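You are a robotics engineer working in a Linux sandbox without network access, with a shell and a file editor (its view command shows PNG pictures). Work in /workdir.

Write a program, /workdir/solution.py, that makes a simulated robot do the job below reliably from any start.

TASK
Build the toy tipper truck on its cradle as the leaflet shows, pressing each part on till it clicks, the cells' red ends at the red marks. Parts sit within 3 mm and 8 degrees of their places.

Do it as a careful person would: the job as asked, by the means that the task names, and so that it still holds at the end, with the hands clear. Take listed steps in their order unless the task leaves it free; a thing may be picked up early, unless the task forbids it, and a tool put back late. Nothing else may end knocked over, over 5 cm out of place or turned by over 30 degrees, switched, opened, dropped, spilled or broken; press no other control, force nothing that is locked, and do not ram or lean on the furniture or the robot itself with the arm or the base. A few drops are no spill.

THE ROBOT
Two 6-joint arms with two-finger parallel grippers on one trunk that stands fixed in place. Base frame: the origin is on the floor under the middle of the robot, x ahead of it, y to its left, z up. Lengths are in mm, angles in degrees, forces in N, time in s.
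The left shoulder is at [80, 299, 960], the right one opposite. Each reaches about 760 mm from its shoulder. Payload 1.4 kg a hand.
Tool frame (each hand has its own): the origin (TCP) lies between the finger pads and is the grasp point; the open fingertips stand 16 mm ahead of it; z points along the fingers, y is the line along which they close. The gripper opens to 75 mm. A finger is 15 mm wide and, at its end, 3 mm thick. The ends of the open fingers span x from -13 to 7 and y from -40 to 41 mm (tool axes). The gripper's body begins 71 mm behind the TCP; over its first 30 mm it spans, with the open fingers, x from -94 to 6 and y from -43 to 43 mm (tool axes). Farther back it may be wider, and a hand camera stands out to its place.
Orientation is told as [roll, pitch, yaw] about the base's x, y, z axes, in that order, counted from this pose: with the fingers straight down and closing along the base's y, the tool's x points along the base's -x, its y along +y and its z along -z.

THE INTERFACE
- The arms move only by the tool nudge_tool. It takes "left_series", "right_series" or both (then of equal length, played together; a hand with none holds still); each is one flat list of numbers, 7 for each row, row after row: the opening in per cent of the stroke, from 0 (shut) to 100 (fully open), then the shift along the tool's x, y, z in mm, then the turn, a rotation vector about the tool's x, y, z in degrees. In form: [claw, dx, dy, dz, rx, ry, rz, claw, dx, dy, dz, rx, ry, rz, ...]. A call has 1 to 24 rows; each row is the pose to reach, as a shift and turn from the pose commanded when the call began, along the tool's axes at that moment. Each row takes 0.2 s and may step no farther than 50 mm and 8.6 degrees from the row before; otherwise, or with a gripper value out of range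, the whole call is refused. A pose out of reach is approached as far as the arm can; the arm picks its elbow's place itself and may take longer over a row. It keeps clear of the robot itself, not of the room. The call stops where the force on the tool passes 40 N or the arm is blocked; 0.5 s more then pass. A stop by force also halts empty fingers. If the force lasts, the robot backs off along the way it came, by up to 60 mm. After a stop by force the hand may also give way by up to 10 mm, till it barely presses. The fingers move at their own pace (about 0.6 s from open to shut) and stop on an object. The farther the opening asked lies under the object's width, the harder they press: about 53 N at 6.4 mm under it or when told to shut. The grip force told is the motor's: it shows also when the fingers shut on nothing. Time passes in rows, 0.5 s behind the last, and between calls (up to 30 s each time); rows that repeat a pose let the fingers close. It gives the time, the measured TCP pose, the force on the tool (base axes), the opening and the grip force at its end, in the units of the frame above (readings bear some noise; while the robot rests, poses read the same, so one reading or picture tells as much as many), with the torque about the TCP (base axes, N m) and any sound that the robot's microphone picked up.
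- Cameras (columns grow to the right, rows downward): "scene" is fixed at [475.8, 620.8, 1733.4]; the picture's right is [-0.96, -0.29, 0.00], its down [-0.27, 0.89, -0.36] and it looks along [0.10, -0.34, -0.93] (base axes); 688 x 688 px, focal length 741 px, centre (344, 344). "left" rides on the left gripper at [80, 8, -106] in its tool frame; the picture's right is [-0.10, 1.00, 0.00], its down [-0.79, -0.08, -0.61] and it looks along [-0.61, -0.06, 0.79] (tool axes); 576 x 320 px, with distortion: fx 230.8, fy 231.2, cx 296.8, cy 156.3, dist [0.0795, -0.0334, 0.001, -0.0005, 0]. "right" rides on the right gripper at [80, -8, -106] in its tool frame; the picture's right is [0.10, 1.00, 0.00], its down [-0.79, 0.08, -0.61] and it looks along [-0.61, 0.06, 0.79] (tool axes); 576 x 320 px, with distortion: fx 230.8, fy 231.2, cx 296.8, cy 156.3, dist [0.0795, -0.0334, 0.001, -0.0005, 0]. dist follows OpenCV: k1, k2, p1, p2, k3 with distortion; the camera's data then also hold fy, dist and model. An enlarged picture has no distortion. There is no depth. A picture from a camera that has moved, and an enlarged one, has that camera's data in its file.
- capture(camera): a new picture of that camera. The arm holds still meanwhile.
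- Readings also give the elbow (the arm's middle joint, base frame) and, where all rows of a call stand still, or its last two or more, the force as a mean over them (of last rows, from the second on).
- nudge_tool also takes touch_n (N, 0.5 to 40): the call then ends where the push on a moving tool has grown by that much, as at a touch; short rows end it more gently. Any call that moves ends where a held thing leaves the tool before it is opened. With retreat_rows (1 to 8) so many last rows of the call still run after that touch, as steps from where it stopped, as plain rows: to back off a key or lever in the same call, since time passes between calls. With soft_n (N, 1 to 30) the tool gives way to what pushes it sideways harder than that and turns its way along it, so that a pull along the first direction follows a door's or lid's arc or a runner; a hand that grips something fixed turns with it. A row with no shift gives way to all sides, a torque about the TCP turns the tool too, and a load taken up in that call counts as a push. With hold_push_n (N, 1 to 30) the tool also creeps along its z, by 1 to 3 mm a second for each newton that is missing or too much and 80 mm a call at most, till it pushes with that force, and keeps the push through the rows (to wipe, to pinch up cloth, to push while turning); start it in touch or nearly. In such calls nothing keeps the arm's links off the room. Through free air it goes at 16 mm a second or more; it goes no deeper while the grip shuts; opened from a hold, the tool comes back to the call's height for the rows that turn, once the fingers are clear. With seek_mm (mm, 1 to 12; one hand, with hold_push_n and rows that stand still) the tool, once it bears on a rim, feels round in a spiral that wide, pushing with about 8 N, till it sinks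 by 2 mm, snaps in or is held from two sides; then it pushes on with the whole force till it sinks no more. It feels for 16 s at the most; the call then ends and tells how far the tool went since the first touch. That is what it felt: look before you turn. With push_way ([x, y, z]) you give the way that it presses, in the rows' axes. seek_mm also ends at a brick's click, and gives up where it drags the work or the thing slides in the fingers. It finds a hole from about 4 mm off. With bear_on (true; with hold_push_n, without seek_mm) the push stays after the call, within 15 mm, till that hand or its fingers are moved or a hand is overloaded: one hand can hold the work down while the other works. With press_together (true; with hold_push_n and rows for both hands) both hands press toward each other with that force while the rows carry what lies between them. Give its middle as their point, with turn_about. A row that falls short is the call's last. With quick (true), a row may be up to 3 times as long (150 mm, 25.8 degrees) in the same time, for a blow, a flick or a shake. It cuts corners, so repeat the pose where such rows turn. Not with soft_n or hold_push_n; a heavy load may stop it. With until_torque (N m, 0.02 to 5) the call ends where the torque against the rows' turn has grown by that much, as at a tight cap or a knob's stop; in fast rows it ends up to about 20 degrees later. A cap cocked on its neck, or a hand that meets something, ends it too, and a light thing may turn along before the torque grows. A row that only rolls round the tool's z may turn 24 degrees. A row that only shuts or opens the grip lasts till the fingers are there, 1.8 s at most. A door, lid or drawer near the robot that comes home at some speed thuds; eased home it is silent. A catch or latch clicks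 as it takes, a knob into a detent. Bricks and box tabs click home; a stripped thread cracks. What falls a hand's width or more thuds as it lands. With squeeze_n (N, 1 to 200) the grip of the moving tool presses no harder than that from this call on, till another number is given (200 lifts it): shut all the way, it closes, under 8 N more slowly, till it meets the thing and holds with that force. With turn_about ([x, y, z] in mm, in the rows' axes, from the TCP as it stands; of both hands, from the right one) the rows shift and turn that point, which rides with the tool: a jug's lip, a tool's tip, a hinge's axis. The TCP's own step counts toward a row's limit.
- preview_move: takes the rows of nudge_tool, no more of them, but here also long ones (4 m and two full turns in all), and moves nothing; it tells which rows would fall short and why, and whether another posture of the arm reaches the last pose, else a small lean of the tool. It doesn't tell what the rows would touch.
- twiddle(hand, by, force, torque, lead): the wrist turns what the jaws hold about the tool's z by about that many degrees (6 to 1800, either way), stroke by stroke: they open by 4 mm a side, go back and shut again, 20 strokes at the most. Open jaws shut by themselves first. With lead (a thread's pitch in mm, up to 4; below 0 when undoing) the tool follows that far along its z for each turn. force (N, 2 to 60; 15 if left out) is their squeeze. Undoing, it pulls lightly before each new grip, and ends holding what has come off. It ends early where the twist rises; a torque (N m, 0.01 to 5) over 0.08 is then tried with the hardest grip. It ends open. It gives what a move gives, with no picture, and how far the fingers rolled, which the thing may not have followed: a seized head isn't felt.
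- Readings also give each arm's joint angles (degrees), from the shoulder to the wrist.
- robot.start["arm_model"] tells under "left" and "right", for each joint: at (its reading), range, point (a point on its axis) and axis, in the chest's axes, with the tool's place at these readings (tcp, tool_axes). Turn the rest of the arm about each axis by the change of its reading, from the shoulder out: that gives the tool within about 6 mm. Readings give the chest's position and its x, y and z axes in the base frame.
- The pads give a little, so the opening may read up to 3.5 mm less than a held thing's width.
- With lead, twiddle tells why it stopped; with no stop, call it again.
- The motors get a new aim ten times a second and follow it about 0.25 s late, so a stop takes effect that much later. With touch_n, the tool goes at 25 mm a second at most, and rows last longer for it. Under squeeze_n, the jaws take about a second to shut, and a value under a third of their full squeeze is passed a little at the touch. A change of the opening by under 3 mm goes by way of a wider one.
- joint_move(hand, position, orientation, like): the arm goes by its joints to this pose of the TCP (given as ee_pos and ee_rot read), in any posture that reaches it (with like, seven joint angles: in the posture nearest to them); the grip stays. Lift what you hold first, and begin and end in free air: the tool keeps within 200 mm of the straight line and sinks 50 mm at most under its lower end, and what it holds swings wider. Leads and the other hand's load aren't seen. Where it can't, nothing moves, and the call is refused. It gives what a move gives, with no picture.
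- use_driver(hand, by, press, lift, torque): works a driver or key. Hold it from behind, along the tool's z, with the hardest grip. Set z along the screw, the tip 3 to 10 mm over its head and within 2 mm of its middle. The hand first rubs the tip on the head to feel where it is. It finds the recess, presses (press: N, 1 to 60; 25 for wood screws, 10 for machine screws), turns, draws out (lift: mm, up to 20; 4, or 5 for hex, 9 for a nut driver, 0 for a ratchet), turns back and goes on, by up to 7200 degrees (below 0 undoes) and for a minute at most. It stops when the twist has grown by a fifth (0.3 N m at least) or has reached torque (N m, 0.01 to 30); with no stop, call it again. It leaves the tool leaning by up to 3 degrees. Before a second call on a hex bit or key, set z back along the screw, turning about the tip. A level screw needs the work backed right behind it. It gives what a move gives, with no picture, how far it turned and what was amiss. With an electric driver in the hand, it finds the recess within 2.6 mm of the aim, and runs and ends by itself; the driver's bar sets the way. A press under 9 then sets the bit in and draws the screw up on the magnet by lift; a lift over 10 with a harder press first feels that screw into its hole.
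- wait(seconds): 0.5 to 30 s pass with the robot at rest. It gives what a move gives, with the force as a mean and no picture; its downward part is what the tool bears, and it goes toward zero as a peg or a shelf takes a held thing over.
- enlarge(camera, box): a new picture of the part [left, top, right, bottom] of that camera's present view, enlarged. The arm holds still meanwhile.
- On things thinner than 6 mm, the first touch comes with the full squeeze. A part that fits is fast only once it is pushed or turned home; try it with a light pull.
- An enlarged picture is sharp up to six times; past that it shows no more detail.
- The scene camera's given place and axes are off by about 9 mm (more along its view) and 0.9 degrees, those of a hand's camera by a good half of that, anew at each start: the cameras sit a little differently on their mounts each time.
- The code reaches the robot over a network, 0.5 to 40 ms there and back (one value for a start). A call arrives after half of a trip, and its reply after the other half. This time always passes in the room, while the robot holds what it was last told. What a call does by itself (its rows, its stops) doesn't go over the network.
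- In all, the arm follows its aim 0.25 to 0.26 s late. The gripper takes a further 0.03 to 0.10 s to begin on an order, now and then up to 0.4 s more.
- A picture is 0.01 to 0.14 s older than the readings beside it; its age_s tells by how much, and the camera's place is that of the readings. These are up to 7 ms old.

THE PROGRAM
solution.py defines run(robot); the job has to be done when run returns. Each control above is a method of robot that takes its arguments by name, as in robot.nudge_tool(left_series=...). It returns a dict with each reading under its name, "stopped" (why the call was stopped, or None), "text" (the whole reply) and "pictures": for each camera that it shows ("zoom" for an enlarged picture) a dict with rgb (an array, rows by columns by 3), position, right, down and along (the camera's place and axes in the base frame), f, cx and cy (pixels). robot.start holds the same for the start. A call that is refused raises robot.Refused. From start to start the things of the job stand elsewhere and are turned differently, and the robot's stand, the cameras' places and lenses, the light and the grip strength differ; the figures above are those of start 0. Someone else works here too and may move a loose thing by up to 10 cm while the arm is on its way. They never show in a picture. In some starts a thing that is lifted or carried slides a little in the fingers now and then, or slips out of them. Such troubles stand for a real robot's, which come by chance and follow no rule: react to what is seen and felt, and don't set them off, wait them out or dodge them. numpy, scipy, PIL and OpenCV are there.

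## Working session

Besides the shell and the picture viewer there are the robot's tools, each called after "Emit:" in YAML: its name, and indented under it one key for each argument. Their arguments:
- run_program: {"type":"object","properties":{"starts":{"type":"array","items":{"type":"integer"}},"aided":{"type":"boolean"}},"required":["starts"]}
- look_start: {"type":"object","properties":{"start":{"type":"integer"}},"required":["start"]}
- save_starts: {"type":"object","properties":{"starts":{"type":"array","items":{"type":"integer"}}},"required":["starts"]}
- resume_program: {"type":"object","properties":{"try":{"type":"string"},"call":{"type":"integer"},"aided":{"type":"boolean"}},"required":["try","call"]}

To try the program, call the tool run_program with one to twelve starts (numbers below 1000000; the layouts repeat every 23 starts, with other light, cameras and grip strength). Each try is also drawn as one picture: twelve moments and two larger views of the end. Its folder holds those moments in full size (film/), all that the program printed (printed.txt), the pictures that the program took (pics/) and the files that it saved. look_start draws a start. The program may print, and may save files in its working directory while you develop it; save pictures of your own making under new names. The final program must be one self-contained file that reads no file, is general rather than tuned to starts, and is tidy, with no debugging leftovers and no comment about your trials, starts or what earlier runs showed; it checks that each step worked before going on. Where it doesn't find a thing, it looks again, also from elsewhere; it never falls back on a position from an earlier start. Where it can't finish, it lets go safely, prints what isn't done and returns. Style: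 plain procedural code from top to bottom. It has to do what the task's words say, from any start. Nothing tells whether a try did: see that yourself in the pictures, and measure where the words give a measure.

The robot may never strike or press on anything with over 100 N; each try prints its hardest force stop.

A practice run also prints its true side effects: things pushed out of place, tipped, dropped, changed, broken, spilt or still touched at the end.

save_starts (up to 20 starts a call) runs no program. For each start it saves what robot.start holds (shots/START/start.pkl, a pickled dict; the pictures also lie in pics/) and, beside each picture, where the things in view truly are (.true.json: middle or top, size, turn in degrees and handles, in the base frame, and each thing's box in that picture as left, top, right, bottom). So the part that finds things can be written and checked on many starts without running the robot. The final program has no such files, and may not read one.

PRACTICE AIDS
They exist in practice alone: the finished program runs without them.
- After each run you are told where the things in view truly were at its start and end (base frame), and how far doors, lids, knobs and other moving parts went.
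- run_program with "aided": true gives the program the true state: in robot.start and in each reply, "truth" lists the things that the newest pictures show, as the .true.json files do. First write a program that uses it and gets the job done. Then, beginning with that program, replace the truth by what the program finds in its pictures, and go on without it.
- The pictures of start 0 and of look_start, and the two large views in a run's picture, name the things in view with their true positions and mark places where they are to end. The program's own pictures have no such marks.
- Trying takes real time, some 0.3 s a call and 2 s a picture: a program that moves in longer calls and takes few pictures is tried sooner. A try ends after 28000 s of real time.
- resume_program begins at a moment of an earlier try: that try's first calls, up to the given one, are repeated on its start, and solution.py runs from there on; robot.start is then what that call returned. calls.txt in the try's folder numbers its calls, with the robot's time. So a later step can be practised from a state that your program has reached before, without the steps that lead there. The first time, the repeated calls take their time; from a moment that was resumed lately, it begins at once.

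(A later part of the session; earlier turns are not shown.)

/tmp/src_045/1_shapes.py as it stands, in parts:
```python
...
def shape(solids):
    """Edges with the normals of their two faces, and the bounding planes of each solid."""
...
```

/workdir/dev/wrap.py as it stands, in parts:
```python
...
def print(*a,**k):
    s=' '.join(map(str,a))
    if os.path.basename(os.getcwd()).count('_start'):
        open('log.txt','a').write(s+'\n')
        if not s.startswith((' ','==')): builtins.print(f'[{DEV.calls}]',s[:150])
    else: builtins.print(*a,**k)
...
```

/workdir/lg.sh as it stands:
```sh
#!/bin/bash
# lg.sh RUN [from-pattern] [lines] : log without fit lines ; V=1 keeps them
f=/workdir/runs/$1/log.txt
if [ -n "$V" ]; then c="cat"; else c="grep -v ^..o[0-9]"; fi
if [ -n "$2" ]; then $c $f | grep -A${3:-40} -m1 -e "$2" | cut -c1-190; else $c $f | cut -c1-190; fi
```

View /workdir/v/a.png

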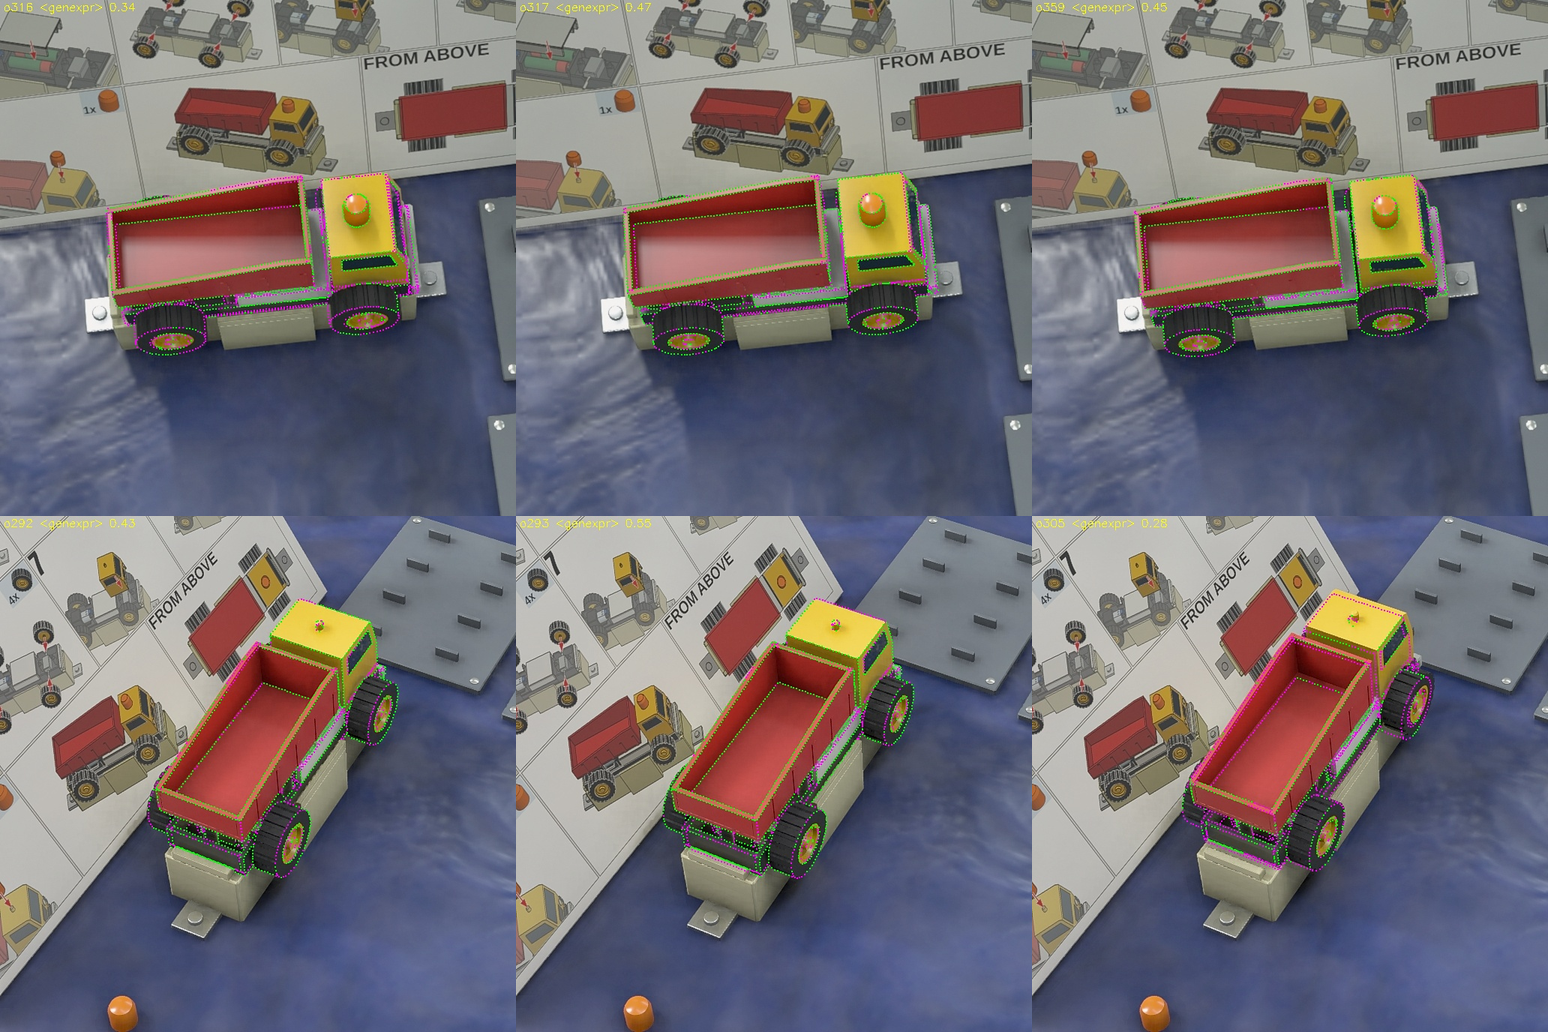

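```bash
cd /workdir; V=1 ./lg.sh 045_start92 "CK wheel3" 75; grep -n "^49[0-4] \|^48[5-9] \|^52[0-8] " runs/045_start92/trace.txt | cut -c1-230
```

```text
== CK wheel3 call 456 clock 640.1 real 1268
  o196 <genexpr> share 0.43 n 1970 d [-0.3  0.4  0.9  1.  -0.2 -1.2] 0.4s
  o197 <genexpr> share 0.46 n 1973 d [-1.1 -0.8  3.7  1.2  0.1 -1.1] 0.5s
 pose_askew[460] no 
 choose_grip[461] wheel at [268.9  19.1  27.5] h 1 up [0. 0. 1.]: N [-0. -4. -5.] az 90 tilt 28 lie (0, 0) 
  o198 locate share 0.46 n 249 d [-1.   0.2  2.1  0.8  0.1 -0.3] 0.3s
 grasp[466] False width 59.6  13s
 choose_grip[466] wheel at [267.9  19.5  27.5] h -180 up [ 0. -0.  1.]: N [ 0. -3. -5.] az -90 tilt 28 lie None 
  o199 locate share 0.60 n 193 d [ 0.7  0.3  2.   0.5  0.1 -0.1] 0.3s
  o200 locate share 0.61 n 218 d [ 0.4 -0.8  1.4 -0.1  0.3 -0.2] 0.3s
 grasp[475] True width 42.4 in hand [ 0.1  0.  -1.5  0.  -0.   0. ] q [41.7 43.1 92.9 14.8 88.4 -1.6] 16s
  o201 locate share 0.59 n 261 d [-0.1 -0.1  0.2 -0.2  0.1 -0.1] 0.2s
  o202 locate share 0.60 n 260 d [ 0.  -0.1  0.2 -0.3  0.6 -0.4] 0.2s
  o203 locate_hand share 0.40 n 825 d [-0.4 -0.5  0.8 -0.1  0.3 -0.4] 0.4s
  o204 locate_hand share 0.47 n 824 d [-0.1 -0.9  1.1  0.2  0.3 -0.7] 0.3s
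  o205 locate_truck share 0.45 n 823 d [ 0.   0.  -0.   0.  -0.  -0.4] 0.2s
  o206 locate share 0.53 n 172 d [ 0.   0.1 -0.  -0.1 -0.  -0. ] 0.3s
  o207 locate share 0.54 n 172 d [ 0.   0.3 -0.2 -0.4  0.1 -0.2] 0.4s
  o208 locate_hand share 0.55 n 964 d [ 0.  -0.1  0.2  0.1  0.  -0.1] 0.4s
  o209 locate_truck share 0.56 n 961 d [ 0.   0.1 -0.   0.  -0.  -0.1] 0.4s
  o210 locate share 0.52 n 150 d [ 0.  -0.1 -0.  -0.1  0.  -0. ] 0.1s
  o211 locate share 0.54 n 151 d [ 0.  -0.4 -0.1 -0.5  0.1 -0.1] 0.2s
  o212 locate_hand share 0.56 n 947 d [-2.  -0.6  0.8  0.2  0.   0.2] 0.2s
  o213 locate_truck share 0.57 n 947 d [-0.  0. -0.  0. -0. -0.] 0.2s
  o214 locate share 0.55 n 147 d [ 0. -0.  0. -0.  0. -0.] 0.5s
  o215 locate share 0.56 n 148 d [ 0.  -0.3  0.1 -0.1  0.1 -0.1] 0.8s
  o216 locate_hand share 0.58 n 967 d [ 0.1 -0.  -0.1  0.  -0.   0. ] 0.6s
  o217 locate_truck share 0.58 n 972 d [ 0. -0.  0.  0. -0. -0.] 0.6s
 offer[492] 15 calls aside [0. 0. 0.] miss [-0.3  0.5  0.8  0.2  0.2  0.3] q [ 22.   58.6  58.8  33.5  87.1 -24.5] 57s
  [493] stopped in row 6 (left hand): the held thing left the tool; the commanded pose is now the measured one
wheel: the wheel left the fingers
 changes [2630, 1984, 1095]
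 spot_fallen[502] ['0.80 [287.  19.  28.] [0.  0.5 0.9]', '0.66 [286.  -0.  28.] [0.  0.5 0.9]']
 spot_fallen[503] ['0.91 [32. 24. 90.] [0.1 0.4 0.9]', '0.88 [34. 40. 57.] [0.1 0.5 0.9]']
  o218 locate_hand share 0.46 n 1621 d [ 1.6  1.7 -0.2  0.4 -0.2  0. ] 0.7s
 look_over N [ 58.3  32.  110.1] az 157 tilt 45
 spot_fallen[509] ['0.83 [37. 46. 47.] [0.1 0.5 0.9]', '0.76 [32. 58. 23.] [0.1 0.4 0.9]']
  o0 second 0.34 [33. 27. 88.] [0.  0.3 0.9] h -9
  o0 second 0.56 [32. 43. 64.] [0.1 0.6 0.8] h -3
  o0 second 0.31 [29. 33. 76.] [-0.   0.4  0.9] h -2
  o0 second 0.50 [51. 57. 21.] [-0.   0.5  0.8] h -1
  o0 second 0.51 [18. 31. 73.] [-0.   0.6  0.8] h -0
  o0 second 0.46 [43. 47. 42.] [0.  0.6 0.8] h 0
  o0 second 0.57 [25. 45. 54.] [-0.   0.6  0.8] h -1
  o0 second 0.41 [34. 57. 23.] [-0.   0.6  0.8] h -3
  o0 second 0.55 [34. 47. 52.] [0.1 0.6 0.8] h -5
  o0 second 0.29 [33. 57. 21.] [0.1 0.4 0.9] h -1
  o0 second 0.28 [29. 46. 22.] [0. 0. 1.] h 165
  o0 second 0.58 [38. 42. 22.] [0. 0. 1.] h -12
  o0 second 0.33 [46. 24. 83.] [-0.1  0.4  0.9] h 3
  o0 second 0.31 [48. 80. 21.] [-0.   0.6  0.8] h -1
 make_sure[509] 1.51 [32. 24. 90.] up [0.1 0.4 0.9] 26s
  o219 locate_hand share 0.38 n 147 d [-0.5 -0.  -0.6 -0.1  0.   0. ] 0.2s
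  o220 locate_hand share 0.45 n 145 d [-1.2  0.5 -1.8 -0.2  0.2 -0.1] 0.2s
 look_over N [277.7   3.9  80.5] az 92 tilt 24
 spot_fallen[514] ['0.44 [248.  35.  26.] [0.  0.4 0.9]', '0.44 [294.  19.  27.] [0. 0. 1.]']
  o0 second 0.58 [296.  16.  26.] [0.1 0.2 1. ] h -89
  o0 second 0.60 [296.  -2.  27.] [0.1 0.2 1. ] h -90
  o0 second 0.58 [276.  38.  30.] [0.  0.8 0.6] h 1
  o0 second 0.65 [296. -33.  28.] [0.1 0.2 1. ] h -90
  o0 second 0.36 [294. -14.  34.] [0.1 0.2 1. ] h -90
  o0 second 0.53 [261.  37.  30.] [0.  0.8 0.6] h 0
  o0 second 0.33 [274.   1.  33.] [0.1 0.5 0.8] h -91
  o0 second 0.32 [272.  18.  30.] [0.1 0.5 0.8] h -89
  o0 second 0.52 [247.  38.  30.] [0.  0.8 0.7] h 1
  o0 second 0.63 [296.  14.  27.] [0. 0. 1.] h 91
  o0 second 0.62 [296.  14.  27.] [0. 0. 1.] h -89
  o0 second 0.25 [265.  28.  38.] [0.  0.8 0.6] h 1
  o0 second 0.53 [292.  12.  27.] [0. 0. 1.] h -82
  o0 second 0.67 [295. -14.  30.] [0.  0.2 1. ] h -90
 make_sure[514] 1.40 [287.  19.  28.] up [-0.  -0.5  0.9] 26s
  SEEK[514] wheel lost False at [31.6 24.2 89.7] up [0.1 0.4 0.9] h -4 83s TRUE [((48.0, 44.0, 22.0), 1, 90)]
== CK seek515 call 515 clock 736.0 real 1474
 choose_grip[515] wheel at [31.6 24.2 89.7] h -4 up [0.1 0.4 0.9]: N [-0. -4. -5.] az 90 tilt 28 lie (0, 0) 
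  o221 locate share 0.17 n 253 d [ 4.5  4.3  2.7  3.2 -1.5  1.2] 0.3s
  o222 locate_hand share 0.46 n 252 d [ 0.8  0.5 -0.8 -0.   0.1 -0.2] 0.2s
351:485 settle<offer t 681.9 p [593.2, 93.4, 804.9] w 42.4 g 53.6 F [2.6, -0.9, -0.9] q [22.3, 59.0, 0.0, 58.6, 33.7, 87.6, -24.3] 
352:486 settle<offer t 683.6 p [593.4, 93.4, 806.5] w 42.4 g 53.0 F [2.5, -0.9, -0.1] q [22.3, 58.8, 0.0, 58.6, 33.8, 87.6, -24.3] 
353:487 settle<offer t 685.3 p [596.1, 92.2, 808.7] w 42.4 g 52.5 F [5.0, -1.1, 0.1] q [22.2, 59.1, 0.0, 57.8, 33.9, 87.5, -24.3] 
354:489 settle<offer t 688.0 p [593.4, 94.4, 802.5] w 42.4 g 52.5 F [1.9, -0.8, -0.7] q [22.2, 59.4, 0.0, 58.4, 33.7, 87.7, -24.1] 
355:490 settle<offer t 689.7 p [593.9, 95.6, 807.5] w 42.4 g 52.9 F [1.9, -1.3, -0.1] q [21.9, 58.4, 0.0, 59.3, 33.3, 87.0, -24.4] 
356:491 settle<offer t 691.4 p [594.6, 94.9, 807.9] w 42.4 g 53.1 F [3.0, -0.8, -0.6] q [22.0, 58.6, 0.0, 58.8, 33.5, 87.2, -24.5] 
357:493 settle<insert t 694.7 p [590.9, 99.0, 810.8] w 0.0 g 40.4 F [0.5, -0.2, 0.6] q [21.8, 56.5, 0.0, 62.2, 31.8, 87.3, -24.6] stopped in row 6 (left hand): the held thing left the tool; the commanded pose is now the measured o
358:494 recover<mount t 695.6 p [590.5, 99.2, 810.7] w 9.8 g 0.1 F [-0.8, -0.3, -0.2] q [21.8, 56.6, 0.0, 62.2, 31.9, 87.3, -24.6] 
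375:522 follow<grasp t 750.6 p [589.8, 143.3, 879.8] w 59.9 g 0.1 F [-0.9, 0.2, 0.8] q [8.0, 39.4, 0.0, 87.8, 7.6, 55.1, -22.6] 
376:523 settle<grasp t 752.7 p [590.4, 142.4, 841.9] w 59.9 g 0.2 F [0.1, 0.9, -0.5] q [8.1, 43.5, 0.0, 90.0, 1.6, 55.1, -22.6] 
377:526 jaws<grasp t 754.8 p [590.5, 142.7, 840.0] w 0.0 g 38.1 F [0.8, 0.4, 0.5] q [8.1, 43.5, 0.0, 90.5, 0.8, 55.3, -22.5] 
378:527 recover<mount t 756.0 p [590.7, 143.1, 840.1] w 10.1 g 0.0 F [0.6, -0.5, -0.7] q [8.1, 43.5, 0.0, 90.5, 0.8, 55.3, -22.5] 
379:528 follow<rise t 757.4 p [591.2, 144.3, 881.3] w 10.1 g 0.2 F [-0.6, 1.0, -1.0] q [7.9, 39.5, 0.0, 87.3, 8.1, 55.3, -22.7] 
```

```bash
cd /workdir; ./lg.sh 045_start119 "CK wheel1" 90 | grep -v "^ press\[" | cut -c1-170
```

```text
== CK wheel1 call 371 clock 528.5 real 1036
 pose_askew[375] no 
 choose_grip[376] wheel at [188.   19.1  27.5] h 0 up [0. 0. 1.]: N [-0. -4. -5.] az 90 tilt 40 lie None 
 grasp[381] False width 59.4  13s
 choose_grip[381] wheel at [191.   20.3  27.5] h 180 up [-0.  0.  1.]: N [ 0.  -5.5 -5. ] az -90 tilt 50 lie None 
 grasp[390] True width 42.8 in hand [-0.2  0.   1.1  0.  -0.  -0. ] q [ 27.9  41.8 108.5 -12.9  75.7 -12.5] 14s
wheel: the wheel lies badly in the fingers
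 offer[430] 31 calls aside [0. 0. 0.] miss [ 1.9 -3.3 -4.1 -0.8 -0.5  0. ] q [  6.2  69.4  46.8  22.8  65.8 -34.7] 117s
 press_home[438] clicked False 
 how_far_out[439] 10.1 
 offer[470] 29 calls aside [-0.4  0.   1.2] miss [ 0.5 -2.2 -3.6 -0.6 -0.3  0.1] q [  6.2  68.7  48.2  22.2  66.1 -34.3] 132s
 press_home[478] clicked False 
 how_far_out[479] 10.2 
 offer[510] 29 calls aside [ 0.3  0.  -1.3] miss [ 1.6 -3.6 -5.4 -0.9 -0.7 -0. ] q [  6.3  68.4  49.4  20.8  66.  -34.4] 132s
 press_home[518] clicked False 
 how_far_out[519] 15.8 
 offer[549] 28 calls aside [-0.7  0.   2.5] miss [ 1.1 -2.4 -2.8 -0.7 -0.6  0.1] q [  6.1  68.3  49.2  21.3  65.6 -34.8] 118s
 press_home[557] clicked False 
 how_far_out[558] 10.6 
 offer[589] 29 calls aside [1.2 0.  0.3] miss [ 2.1 -2.1 -4.8 -0.7 -0.4 -0.3] q [  6.2  67.6  50.7  20.4  65.9 -34. ] 121s
 press_home[597] clicked False 
 how_far_out[598] 15.4 
 offer[629] 29 calls aside [-1.2  0.  -0.3] miss [ 3.1 -1.4 -4.8 -0.7 -0.6 -0.2] q [  5.8  68.3  49.4  20.8  65.5 -34.5] 113s
 press_home[637] clicked False 
 how_far_out[638] 10.5 
 offer[669] 29 calls aside [ 0.7  0.  -2.5] miss [ 1.3 -4.9 -6.3 -1.4 -0.7  0.2] q [  6.1  67.7  51.2  18.9  65.4 -34.1] 128s
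  [677] stopped in row 1 (left hand): the arm was blocked (hand on something outside); the commanded pose is now the measured one
 press_home[677] clicked False 
 how_far_out[678] 18.9 
 go_in[688] off [-0.6  0.4  2.7] 
 let_go[692] opening 57 
 lower_to[692] [188.8 -36.6  27.5   0.1   1.3 179.8] 20s
 set_down[692] (0, 0) tool N [188.2 -31.   68.7] az 90 tilt 51 38s
 choose_grip[692] wheel at [188.8 -36.6  27.5] h 180 up [0. 0. 1.]: N [ 0.  -7.5 -5. ] az -90 tilt 52 lie None 
 grasp[705] True width 42.5 in hand [-1.3  0.  -0.5 -0.   0.1  0. ] q [ 24.5  33.3 128.5 -25.2  73.4 -14.7] 23s
 offer[741] 34 calls aside [0. 0. 0.] miss [ 0.6 -4.4 -4.9 -0.7 -0.4  0.1] q [  6.1  68.   51.7  17.1  64.5 -34. ] 156s
 press_home[749] clicked False 
 how_far_out[750] 16.9 
  TRUE chassis [-0.4 -1.6 40.   0. ] 0 [('wheel', '[ 59.6 -36.7  10.    0. ]', 90), ('wheel', '[-63.4  56.6  17.   -1. ]', 88)]
== CK wheel1_778 call 778 clock 1158.2 real 2639
part cap
 go_in[788] off [ 0.8 -0.4  1.9] 
 let_go[792] opening 56 
 lower_to[792] [188.8 -36.6  27.5   0.1   1.3 179.8] 22s
 set_down[792] (0, 0) tool N [189.7 -29.3  64.5] az 90 tilt 52 37s
Not fitted: wheel, wheel, wheel, cab, bed, beacon
```

```bash
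cd /workdir; grep  "^39[1-9] \|^4[0-3][0-9] " runs/045_start119/trace.txt | cut -c1-170; ls runs/045_start119/film; V=1 ./lg.sh 045_start119 "lies badly" 30
```

```text
391 follow<lift t 556.9 p [486.6, 38.8, 796.4] w 42.8 g 45.6 F [-0.3, 0.0, -0.5] q [27.9, 37.8, 0.0, 107.9, -8.5, 75.9, -12.5] 
393 follow<travel t 561.3 p [691.0, 182.1, 849.1] w 42.8 g 45.9 F [-3.5, 0.3, -0.1] q [5.3, 63.6, 0.0, 48.3, 24.2, 61.7, -31.0] 
394 follow<travel t 562.9 p [691.0, 181.7, 792.8] w 42.8 g 45.8 F [3.3, 0.3, 0.1] q [5.5, 75.4, 0.0, 34.8, 31.8, 62.1, -31.4] 
395 travel<approach t 563.6 p [693.9, 181.4, 795.0] w 42.8 g 45.9 F [2.5, -0.8, -0.5] q [5.4, 75.6, 0.0, 34.2, 31.4, 62.0, -31.3] 
398 follow<rise t 568.0 p [694.5, 180.6, 836.8] w 42.8 g 46.3 F [-0.7, -0.8, -1.1] q [5.3, 63.4, 0.0, 53.0, 17.3, 61.3, -30.8] 
399 recover<mount t 568.8 p [687.2, 180.8, 827.5] w 42.8 g 46.0 F [-3.4, -0.5, -0.7] q [5.4, 63.1, 0.0, 54.7, 17.6, 61.3, -30.9] 
400 follow<travel t 570.2 p [699.3, 181.5, 801.5] w 42.8 g 45.5 F [2.9, 0.7, 0.9] q [6.6, 72.6, 0.0, 39.1, 27.4, 66.3, -34.1] 
401 travel<approach t 570.9 p [700.0, 182.1, 800.4] w 42.8 g 45.7 F [1.4, -0.1, 0.7] q [6.5, 73.2, 0.0, 38.0, 28.0, 66.4, -34.1] 
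404 settle<offer t 574.9 p [692.0, 182.5, 793.5] w 42.8 g 46.2 F [1.0, -1.5, -0.2] q [6.5, 69.3, 0.0, 47.9, 21.4, 65.8, -34.4] 
405 settle<offer t 576.6 p [692.3, 182.9, 793.7] w 42.8 g 45.8 F [0.7, -1.0, -1.2] q [6.5, 69.6, 0.0, 47.2, 22.0, 65.9, -34.6] 
406 settle<offer t 578.4 p [693.2, 182.7, 795.7] w 42.8 g 45.9 F [2.4, -1.2, -0.3] q [6.5, 69.6, 0.0, 46.8, 22.2, 65.8, -34.6] 
407 settle<offer t 580.1 p [693.8, 182.2, 796.0] w 42.8 g 46.1 F [1.7, -0.8, -0.1] q [6.5, 70.1, 0.0, 45.6, 23.0, 65.9, -34.2] 
408 settle<offer t 581.8 p [692.1, 183.4, 794.2] w 42.8 g 45.9 F [2.5, -2.0, -1.0] q [6.5, 70.0, 0.0, 46.0, 23.3, 66.0, -34.5] 
409 settle<offer t 583.6 p [694.3, 183.0, 798.4] w 42.8 g 45.9 F [2.3, -1.5, 0.0] q [6.4, 69.9, 0.0, 45.6, 23.2, 65.9, -34.6] 
411 settle<offer t 586.5 p [691.2, 183.5, 794.7] w 42.8 g 45.6 F [1.0, -0.9, -1.3] q [6.3, 69.3, 0.0, 47.6, 22.0, 65.6, -34.4] 
412 settle<offer t 588.4 p [694.8, 185.6, 800.6] w 42.8 g 46.0 F [3.0, -0.1, -0.7] q [6.3, 69.0, 0.0, 47.2, 21.8, 66.2, -34.6] 
413 settle<offer t 590.1 p [692.9, 186.3, 796.2] w 42.8 g 45.8 F [1.2, -0.5, -0.6] q [6.3, 69.4, 0.0, 47.0, 22.4, 66.2, -34.7] 
414 settle<offer t 591.9 p [695.2, 185.8, 801.2] w 42.8 g 45.9 F [4.5, -0.2, 0.0] q [6.2, 69.7, 0.0, 45.4, 23.6, 65.9, -34.6] 
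415 settle<offer t 593.6 p [692.7, 186.1, 796.5] w 42.8 g 46.0 F [-1.0, -0.2, 0.4] q [6.1, 69.6, 0.0, 46.5, 22.9, 65.7, -34.6] 
417 settle<offer t 596.4 p [692.5, 186.6, 795.9] w 42.8 g 45.8 F [-3.0, 0.0, -0.4] q [6.1, 69.3, 0.0, 47.4, 22.2, 65.8, -34.6] 
418 settle<offer t 598.2 p [693.2, 187.0, 795.9] w 42.8 g 45.7 F [1.5, -0.8, 0.6] q [6.2, 69.3, 0.0, 47.4, 22.0, 66.3, -34.5] 
419 settle<offer t 599.9 p [692.7, 186.7, 796.0] w 42.8 g 46.0 F [1.1, 0.3, -0.1] q [6.2, 69.1, 0.0, 47.8, 21.8, 66.3, -34.7] 
420 settle<offer t 601.6 p [692.5, 185.4, 796.0] w 42.8 g 45.6 F [2.9, -0.9, 0.1] q [6.3, 69.2, 0.0, 47.4, 22.1, 66.0, -34.3] 
421 settle<offer t 603.4 p [691.7, 184.7, 796.4] w 42.8 g 45.7 F [2.8, -0.9, 1.3] q [6.3, 69.6, 0.0, 46.4, 23.3, 65.8, -34.8] 
422 settle<offer t 605.1 p [692.9, 184.2, 794.2] w 42.8 g 45.4 F [1.7, -0.8, 0.4] q [6.3, 69.9, 0.0, 46.5, 22.6, 65.9, -34.4] 
424 settle<offer t 608.0 p [691.0, 185.1, 795.6] w 42.8 g 45.8 F [1.3, -0.5, -0.2] q [6.3, 68.5, 0.0, 49.2, 20.8, 65.9, -34.6] 
425 settle<offer t 609.7 p [692.2, 185.1, 795.2] w 42.8 g 46.5 F [1.6, -0.9, 0.2] q [6.3, 69.1, 0.0, 48.0, 21.5, 66.0, -34.5] 
426 settle<offer t 611.4 p [693.6, 184.7, 795.5] w 42.8 g 45.9 F [1.8, -0.8, 0.8] q [6.3, 69.9, 0.0, 46.3, 22.6, 65.8, -34.5] 
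427 settle<offer t 613.2 p [694.0, 185.9, 796.3] w 42.8 g 46.3 F [3.7, -0.8, 0.7] q [6.3, 69.5, 0.0, 46.8, 22.3, 66.2, -34.8] 
428 settle<offer t 614.9 p [696.9, 185.1, 802.5] w 42.8 g 45.5 F [3.7, -1.1, 1.6] q [6.3, 69.2, 0.0, 46.6, 21.9, 66.0, -34.7] 
429 settle<offer t 616.6 p [692.3, 185.7, 796.5] w 42.8 g 46.1 F [2.9, -1.1, 2.4] q [6.2, 69.4, 0.0, 46.9, 22.7, 65.9, -34.6] 
431 settle<insert t 619.4 p [687.2, 185.4, 796.9] w 42.8 g 46.4 F [2.7, -1.6, -0.3] q [6.2, 67.0, 0.0, 51.9, 19.5, 65.3, -35.0] 
432 settle<insert t 621.2 p [685.1, 186.3, 798.1] w 42.8 g 46.2 F [5.1, -2.0, -0.5] q [6.0, 66.8, 0.0, 52.0, 20.2, 64.8, -34.9] 
433 settle<insert t 622.9 p [684.7, 187.5, 798.8] w 42.8 g 46.2 F [3.0, -2.6, 2.2] q [5.9, 66.7, 0.0, 51.6, 20.9, 65.1, -34.9] 
434 settle<insert t 624.6 p [683.9, 188.5, 799.7] w 42.8 g 46.4 F [4.2, -1.3, 0.6] q [5.9, 66.5, 0.0, 51.8, 21.0, 65.1, -34.7] 
435 settle<insert t 626.4 p [684.8, 193.9, 793.2] w 42.8 g 45.7 F [4.3, -0.8, -0.1] q [5.5, 67.4, 0.0, 51.1, 21.3, 65.5, -35.5] 
436 settle<insert t 628.1 p [685.1, 194.3, 792.1] w 42.8 g 46.1 F [3.4, -0.9, -0.6] q [5.5, 67.0, 0.0, 52.4, 19.9, 65.9, -35.2] 
437 press<g t 628.9 p [684.5, 196.1, 791.6] w 42.8 g 45.4 F [5.5, -3.2, -0.6] q [5.4, 66.8, 0.0, 53.0, 19.7, 65.9, -35.7] 
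438 press<g t 629.6 p [683.2, 197.4, 791.0] w 42.8 g 45.6 F [8.9, -4.3, 1.4] q [5.4, 66.4, 0.0, 53.8, 19.2, 66.1, -35.7] 
00_0s.png
01_53s.png
02_102s.png
03_160s.png
04_242s.png
05_343s.png
06_455s.png
07_557s.png
08_687s.png
09_847s.png
10_1042s.png
11_1187s.png
wheel: the wheel lies badly in the fingers
  o180 locate_hand share 0.41 n 922 d [ 3.2 -1.2 -1.7 -0.5 -0.4 -0.3] 0.6s
  o181 locate_hand share 0.45 n 923 d [ 3.3 -1.4 -1.4 -0.4 -0.3 -0.4] 0.2s
  o182 locate_truck share 0.49 n 823 d [ 0.1 -0.3 -0.   0.   0.  -0.2] 0.2s
  o183 locate share 0.66 n 77 d [-0.   0.1  0.1 -0.   0.  -0. ] 0.1s
  o184 locate share 0.69 n 76 d [-0.1  0.5 -0.4 -2.9  0.1  0.4] 0.2s
  o185 locate_hand share 0.56 n 1161 d [-0.2 -0.1  0.2  0.   0.   0.1] 0.3s
  o186 locate_truck share 0.57 n 1126 d [-0.  0. -0. -0. -0.  0.] 0.2s
  o187 locate share 0.50 n 71 d [ 0.  0. -0. -0.  0.  0.] 0.1s
  o188 locate share 0.52 n 70 d [ 0.   0.1 -0.3 -1.5  0.1  0.3] 0.2s
  o189 locate_hand share 0.55 n 1351 d [-2.9 -0.5  4.   0.3  0.4  0.2] 0.3s
  o190 locate_truck share 0.58 n 1248 d [-0.  -0.1 -0.  -0.  -0.   0. ] 0.2s
  o191 locate share 0.58 n 37 d [ 0.   0.  -0.1  0.   0.   0. ] 0.1s
  o192 locate share 0.59 n 39 d [ 0.   0.1 -0.   0.1  0.   0. ] 0.2s
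  o193 locate_hand share 0.57 n 1240 d [ 1.2 -1.5 -3.9 -0.4 -0.3  0. ] 0.3s
  o194 locate_truck share 0.58 n 1191 d [-0.  -0.1 -0.  -0.  -0.   0. ] 0.2s
  o195 locate share 0.64 n 50 d [-0.  0.  0. -0.  0. -0.] 0.1s
  o196 locate share 0.65 n 50 d [-0.   0.3 -0.1 -0.8  0.1  0.1] 0.2s
  o197 locate_hand share 0.57 n 1276 d [ 0.8 -0.6 -0.5 -0.2 -0.1 -0. ] 0.2s
  o198 locate_truck share 0.57 n 1208 d [ 0.  -0.1 -0.   0.   0.  -0. ] 0.2s
  o199 locate share 0.60 n 61 d [-0.   0.1  0.  -0.   0.  -0. ] 0.1s
  o200 locate share 0.65 n 60 d [ 0.   1.3 -0.1 -0.7  0.1  0.1] 0.2s
  o201 locate_hand share 0.56 n 1324 d [-0.5  0.   1.1  0.1  0.1 -0. ] 0.3s
  o202 locate_truck share 0.58 n 1242 d [ 0.  -0.1 -0.   0.   0.  -0.1] 0.2s
 offer[430] 31 calls aside [0. 0. 0.] miss [ 1.9 -3.3 -4.1 -0.8 -0.5  0. ] q [  6.2  69.4  46.8  22.8  65.8 -34.7] 117s
 press[437] F [ 0.  -3.  -0.3] off [-5.  -0.2 -0.8  0.2  1.1  0.2] 
 press[438] F [ 0.  -6.  -0.6] off [-5.2 -0.2 -1.4  0.1  1.1  0.4] 
 press_home[438] clicked False 
  o203 how_far_out share 0.51 n 1109 d [-0.1 -4.  -1.7 -0.2  0.   1. ] 0.6s
 how_far_out[439] 10.1 
  o204 locate_hand share 0.57 n 1213 d [ 2.7  1.2 -1.  -0.1 -0.1 -0.2] 0.8s
```

```bash
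cd /workdir; python3 - <<'EOF'
import cv2,numpy as np
a=[cv2.imread(f'runs/045_start119/film/{n}') for n in ('08_687s.png','09_847s.png')];print(a[0].shape)
b=[cv2.imread(f'runs/045_start119/{n}.jpg') for n in ('o201','o203')];print(b[0].shape)
W=800
r=lambda im:cv2.resize(im,(W,int(im.shape[0]*W/im.shape[1])))
cv2.imwrite('v/a.png',np.vstack([np.hstack([r(x) for x in a]),np.hstack([r(x) for x in b])]))
EOF
```

```text
(400, 640, 3)
(320, 576, 3)
```

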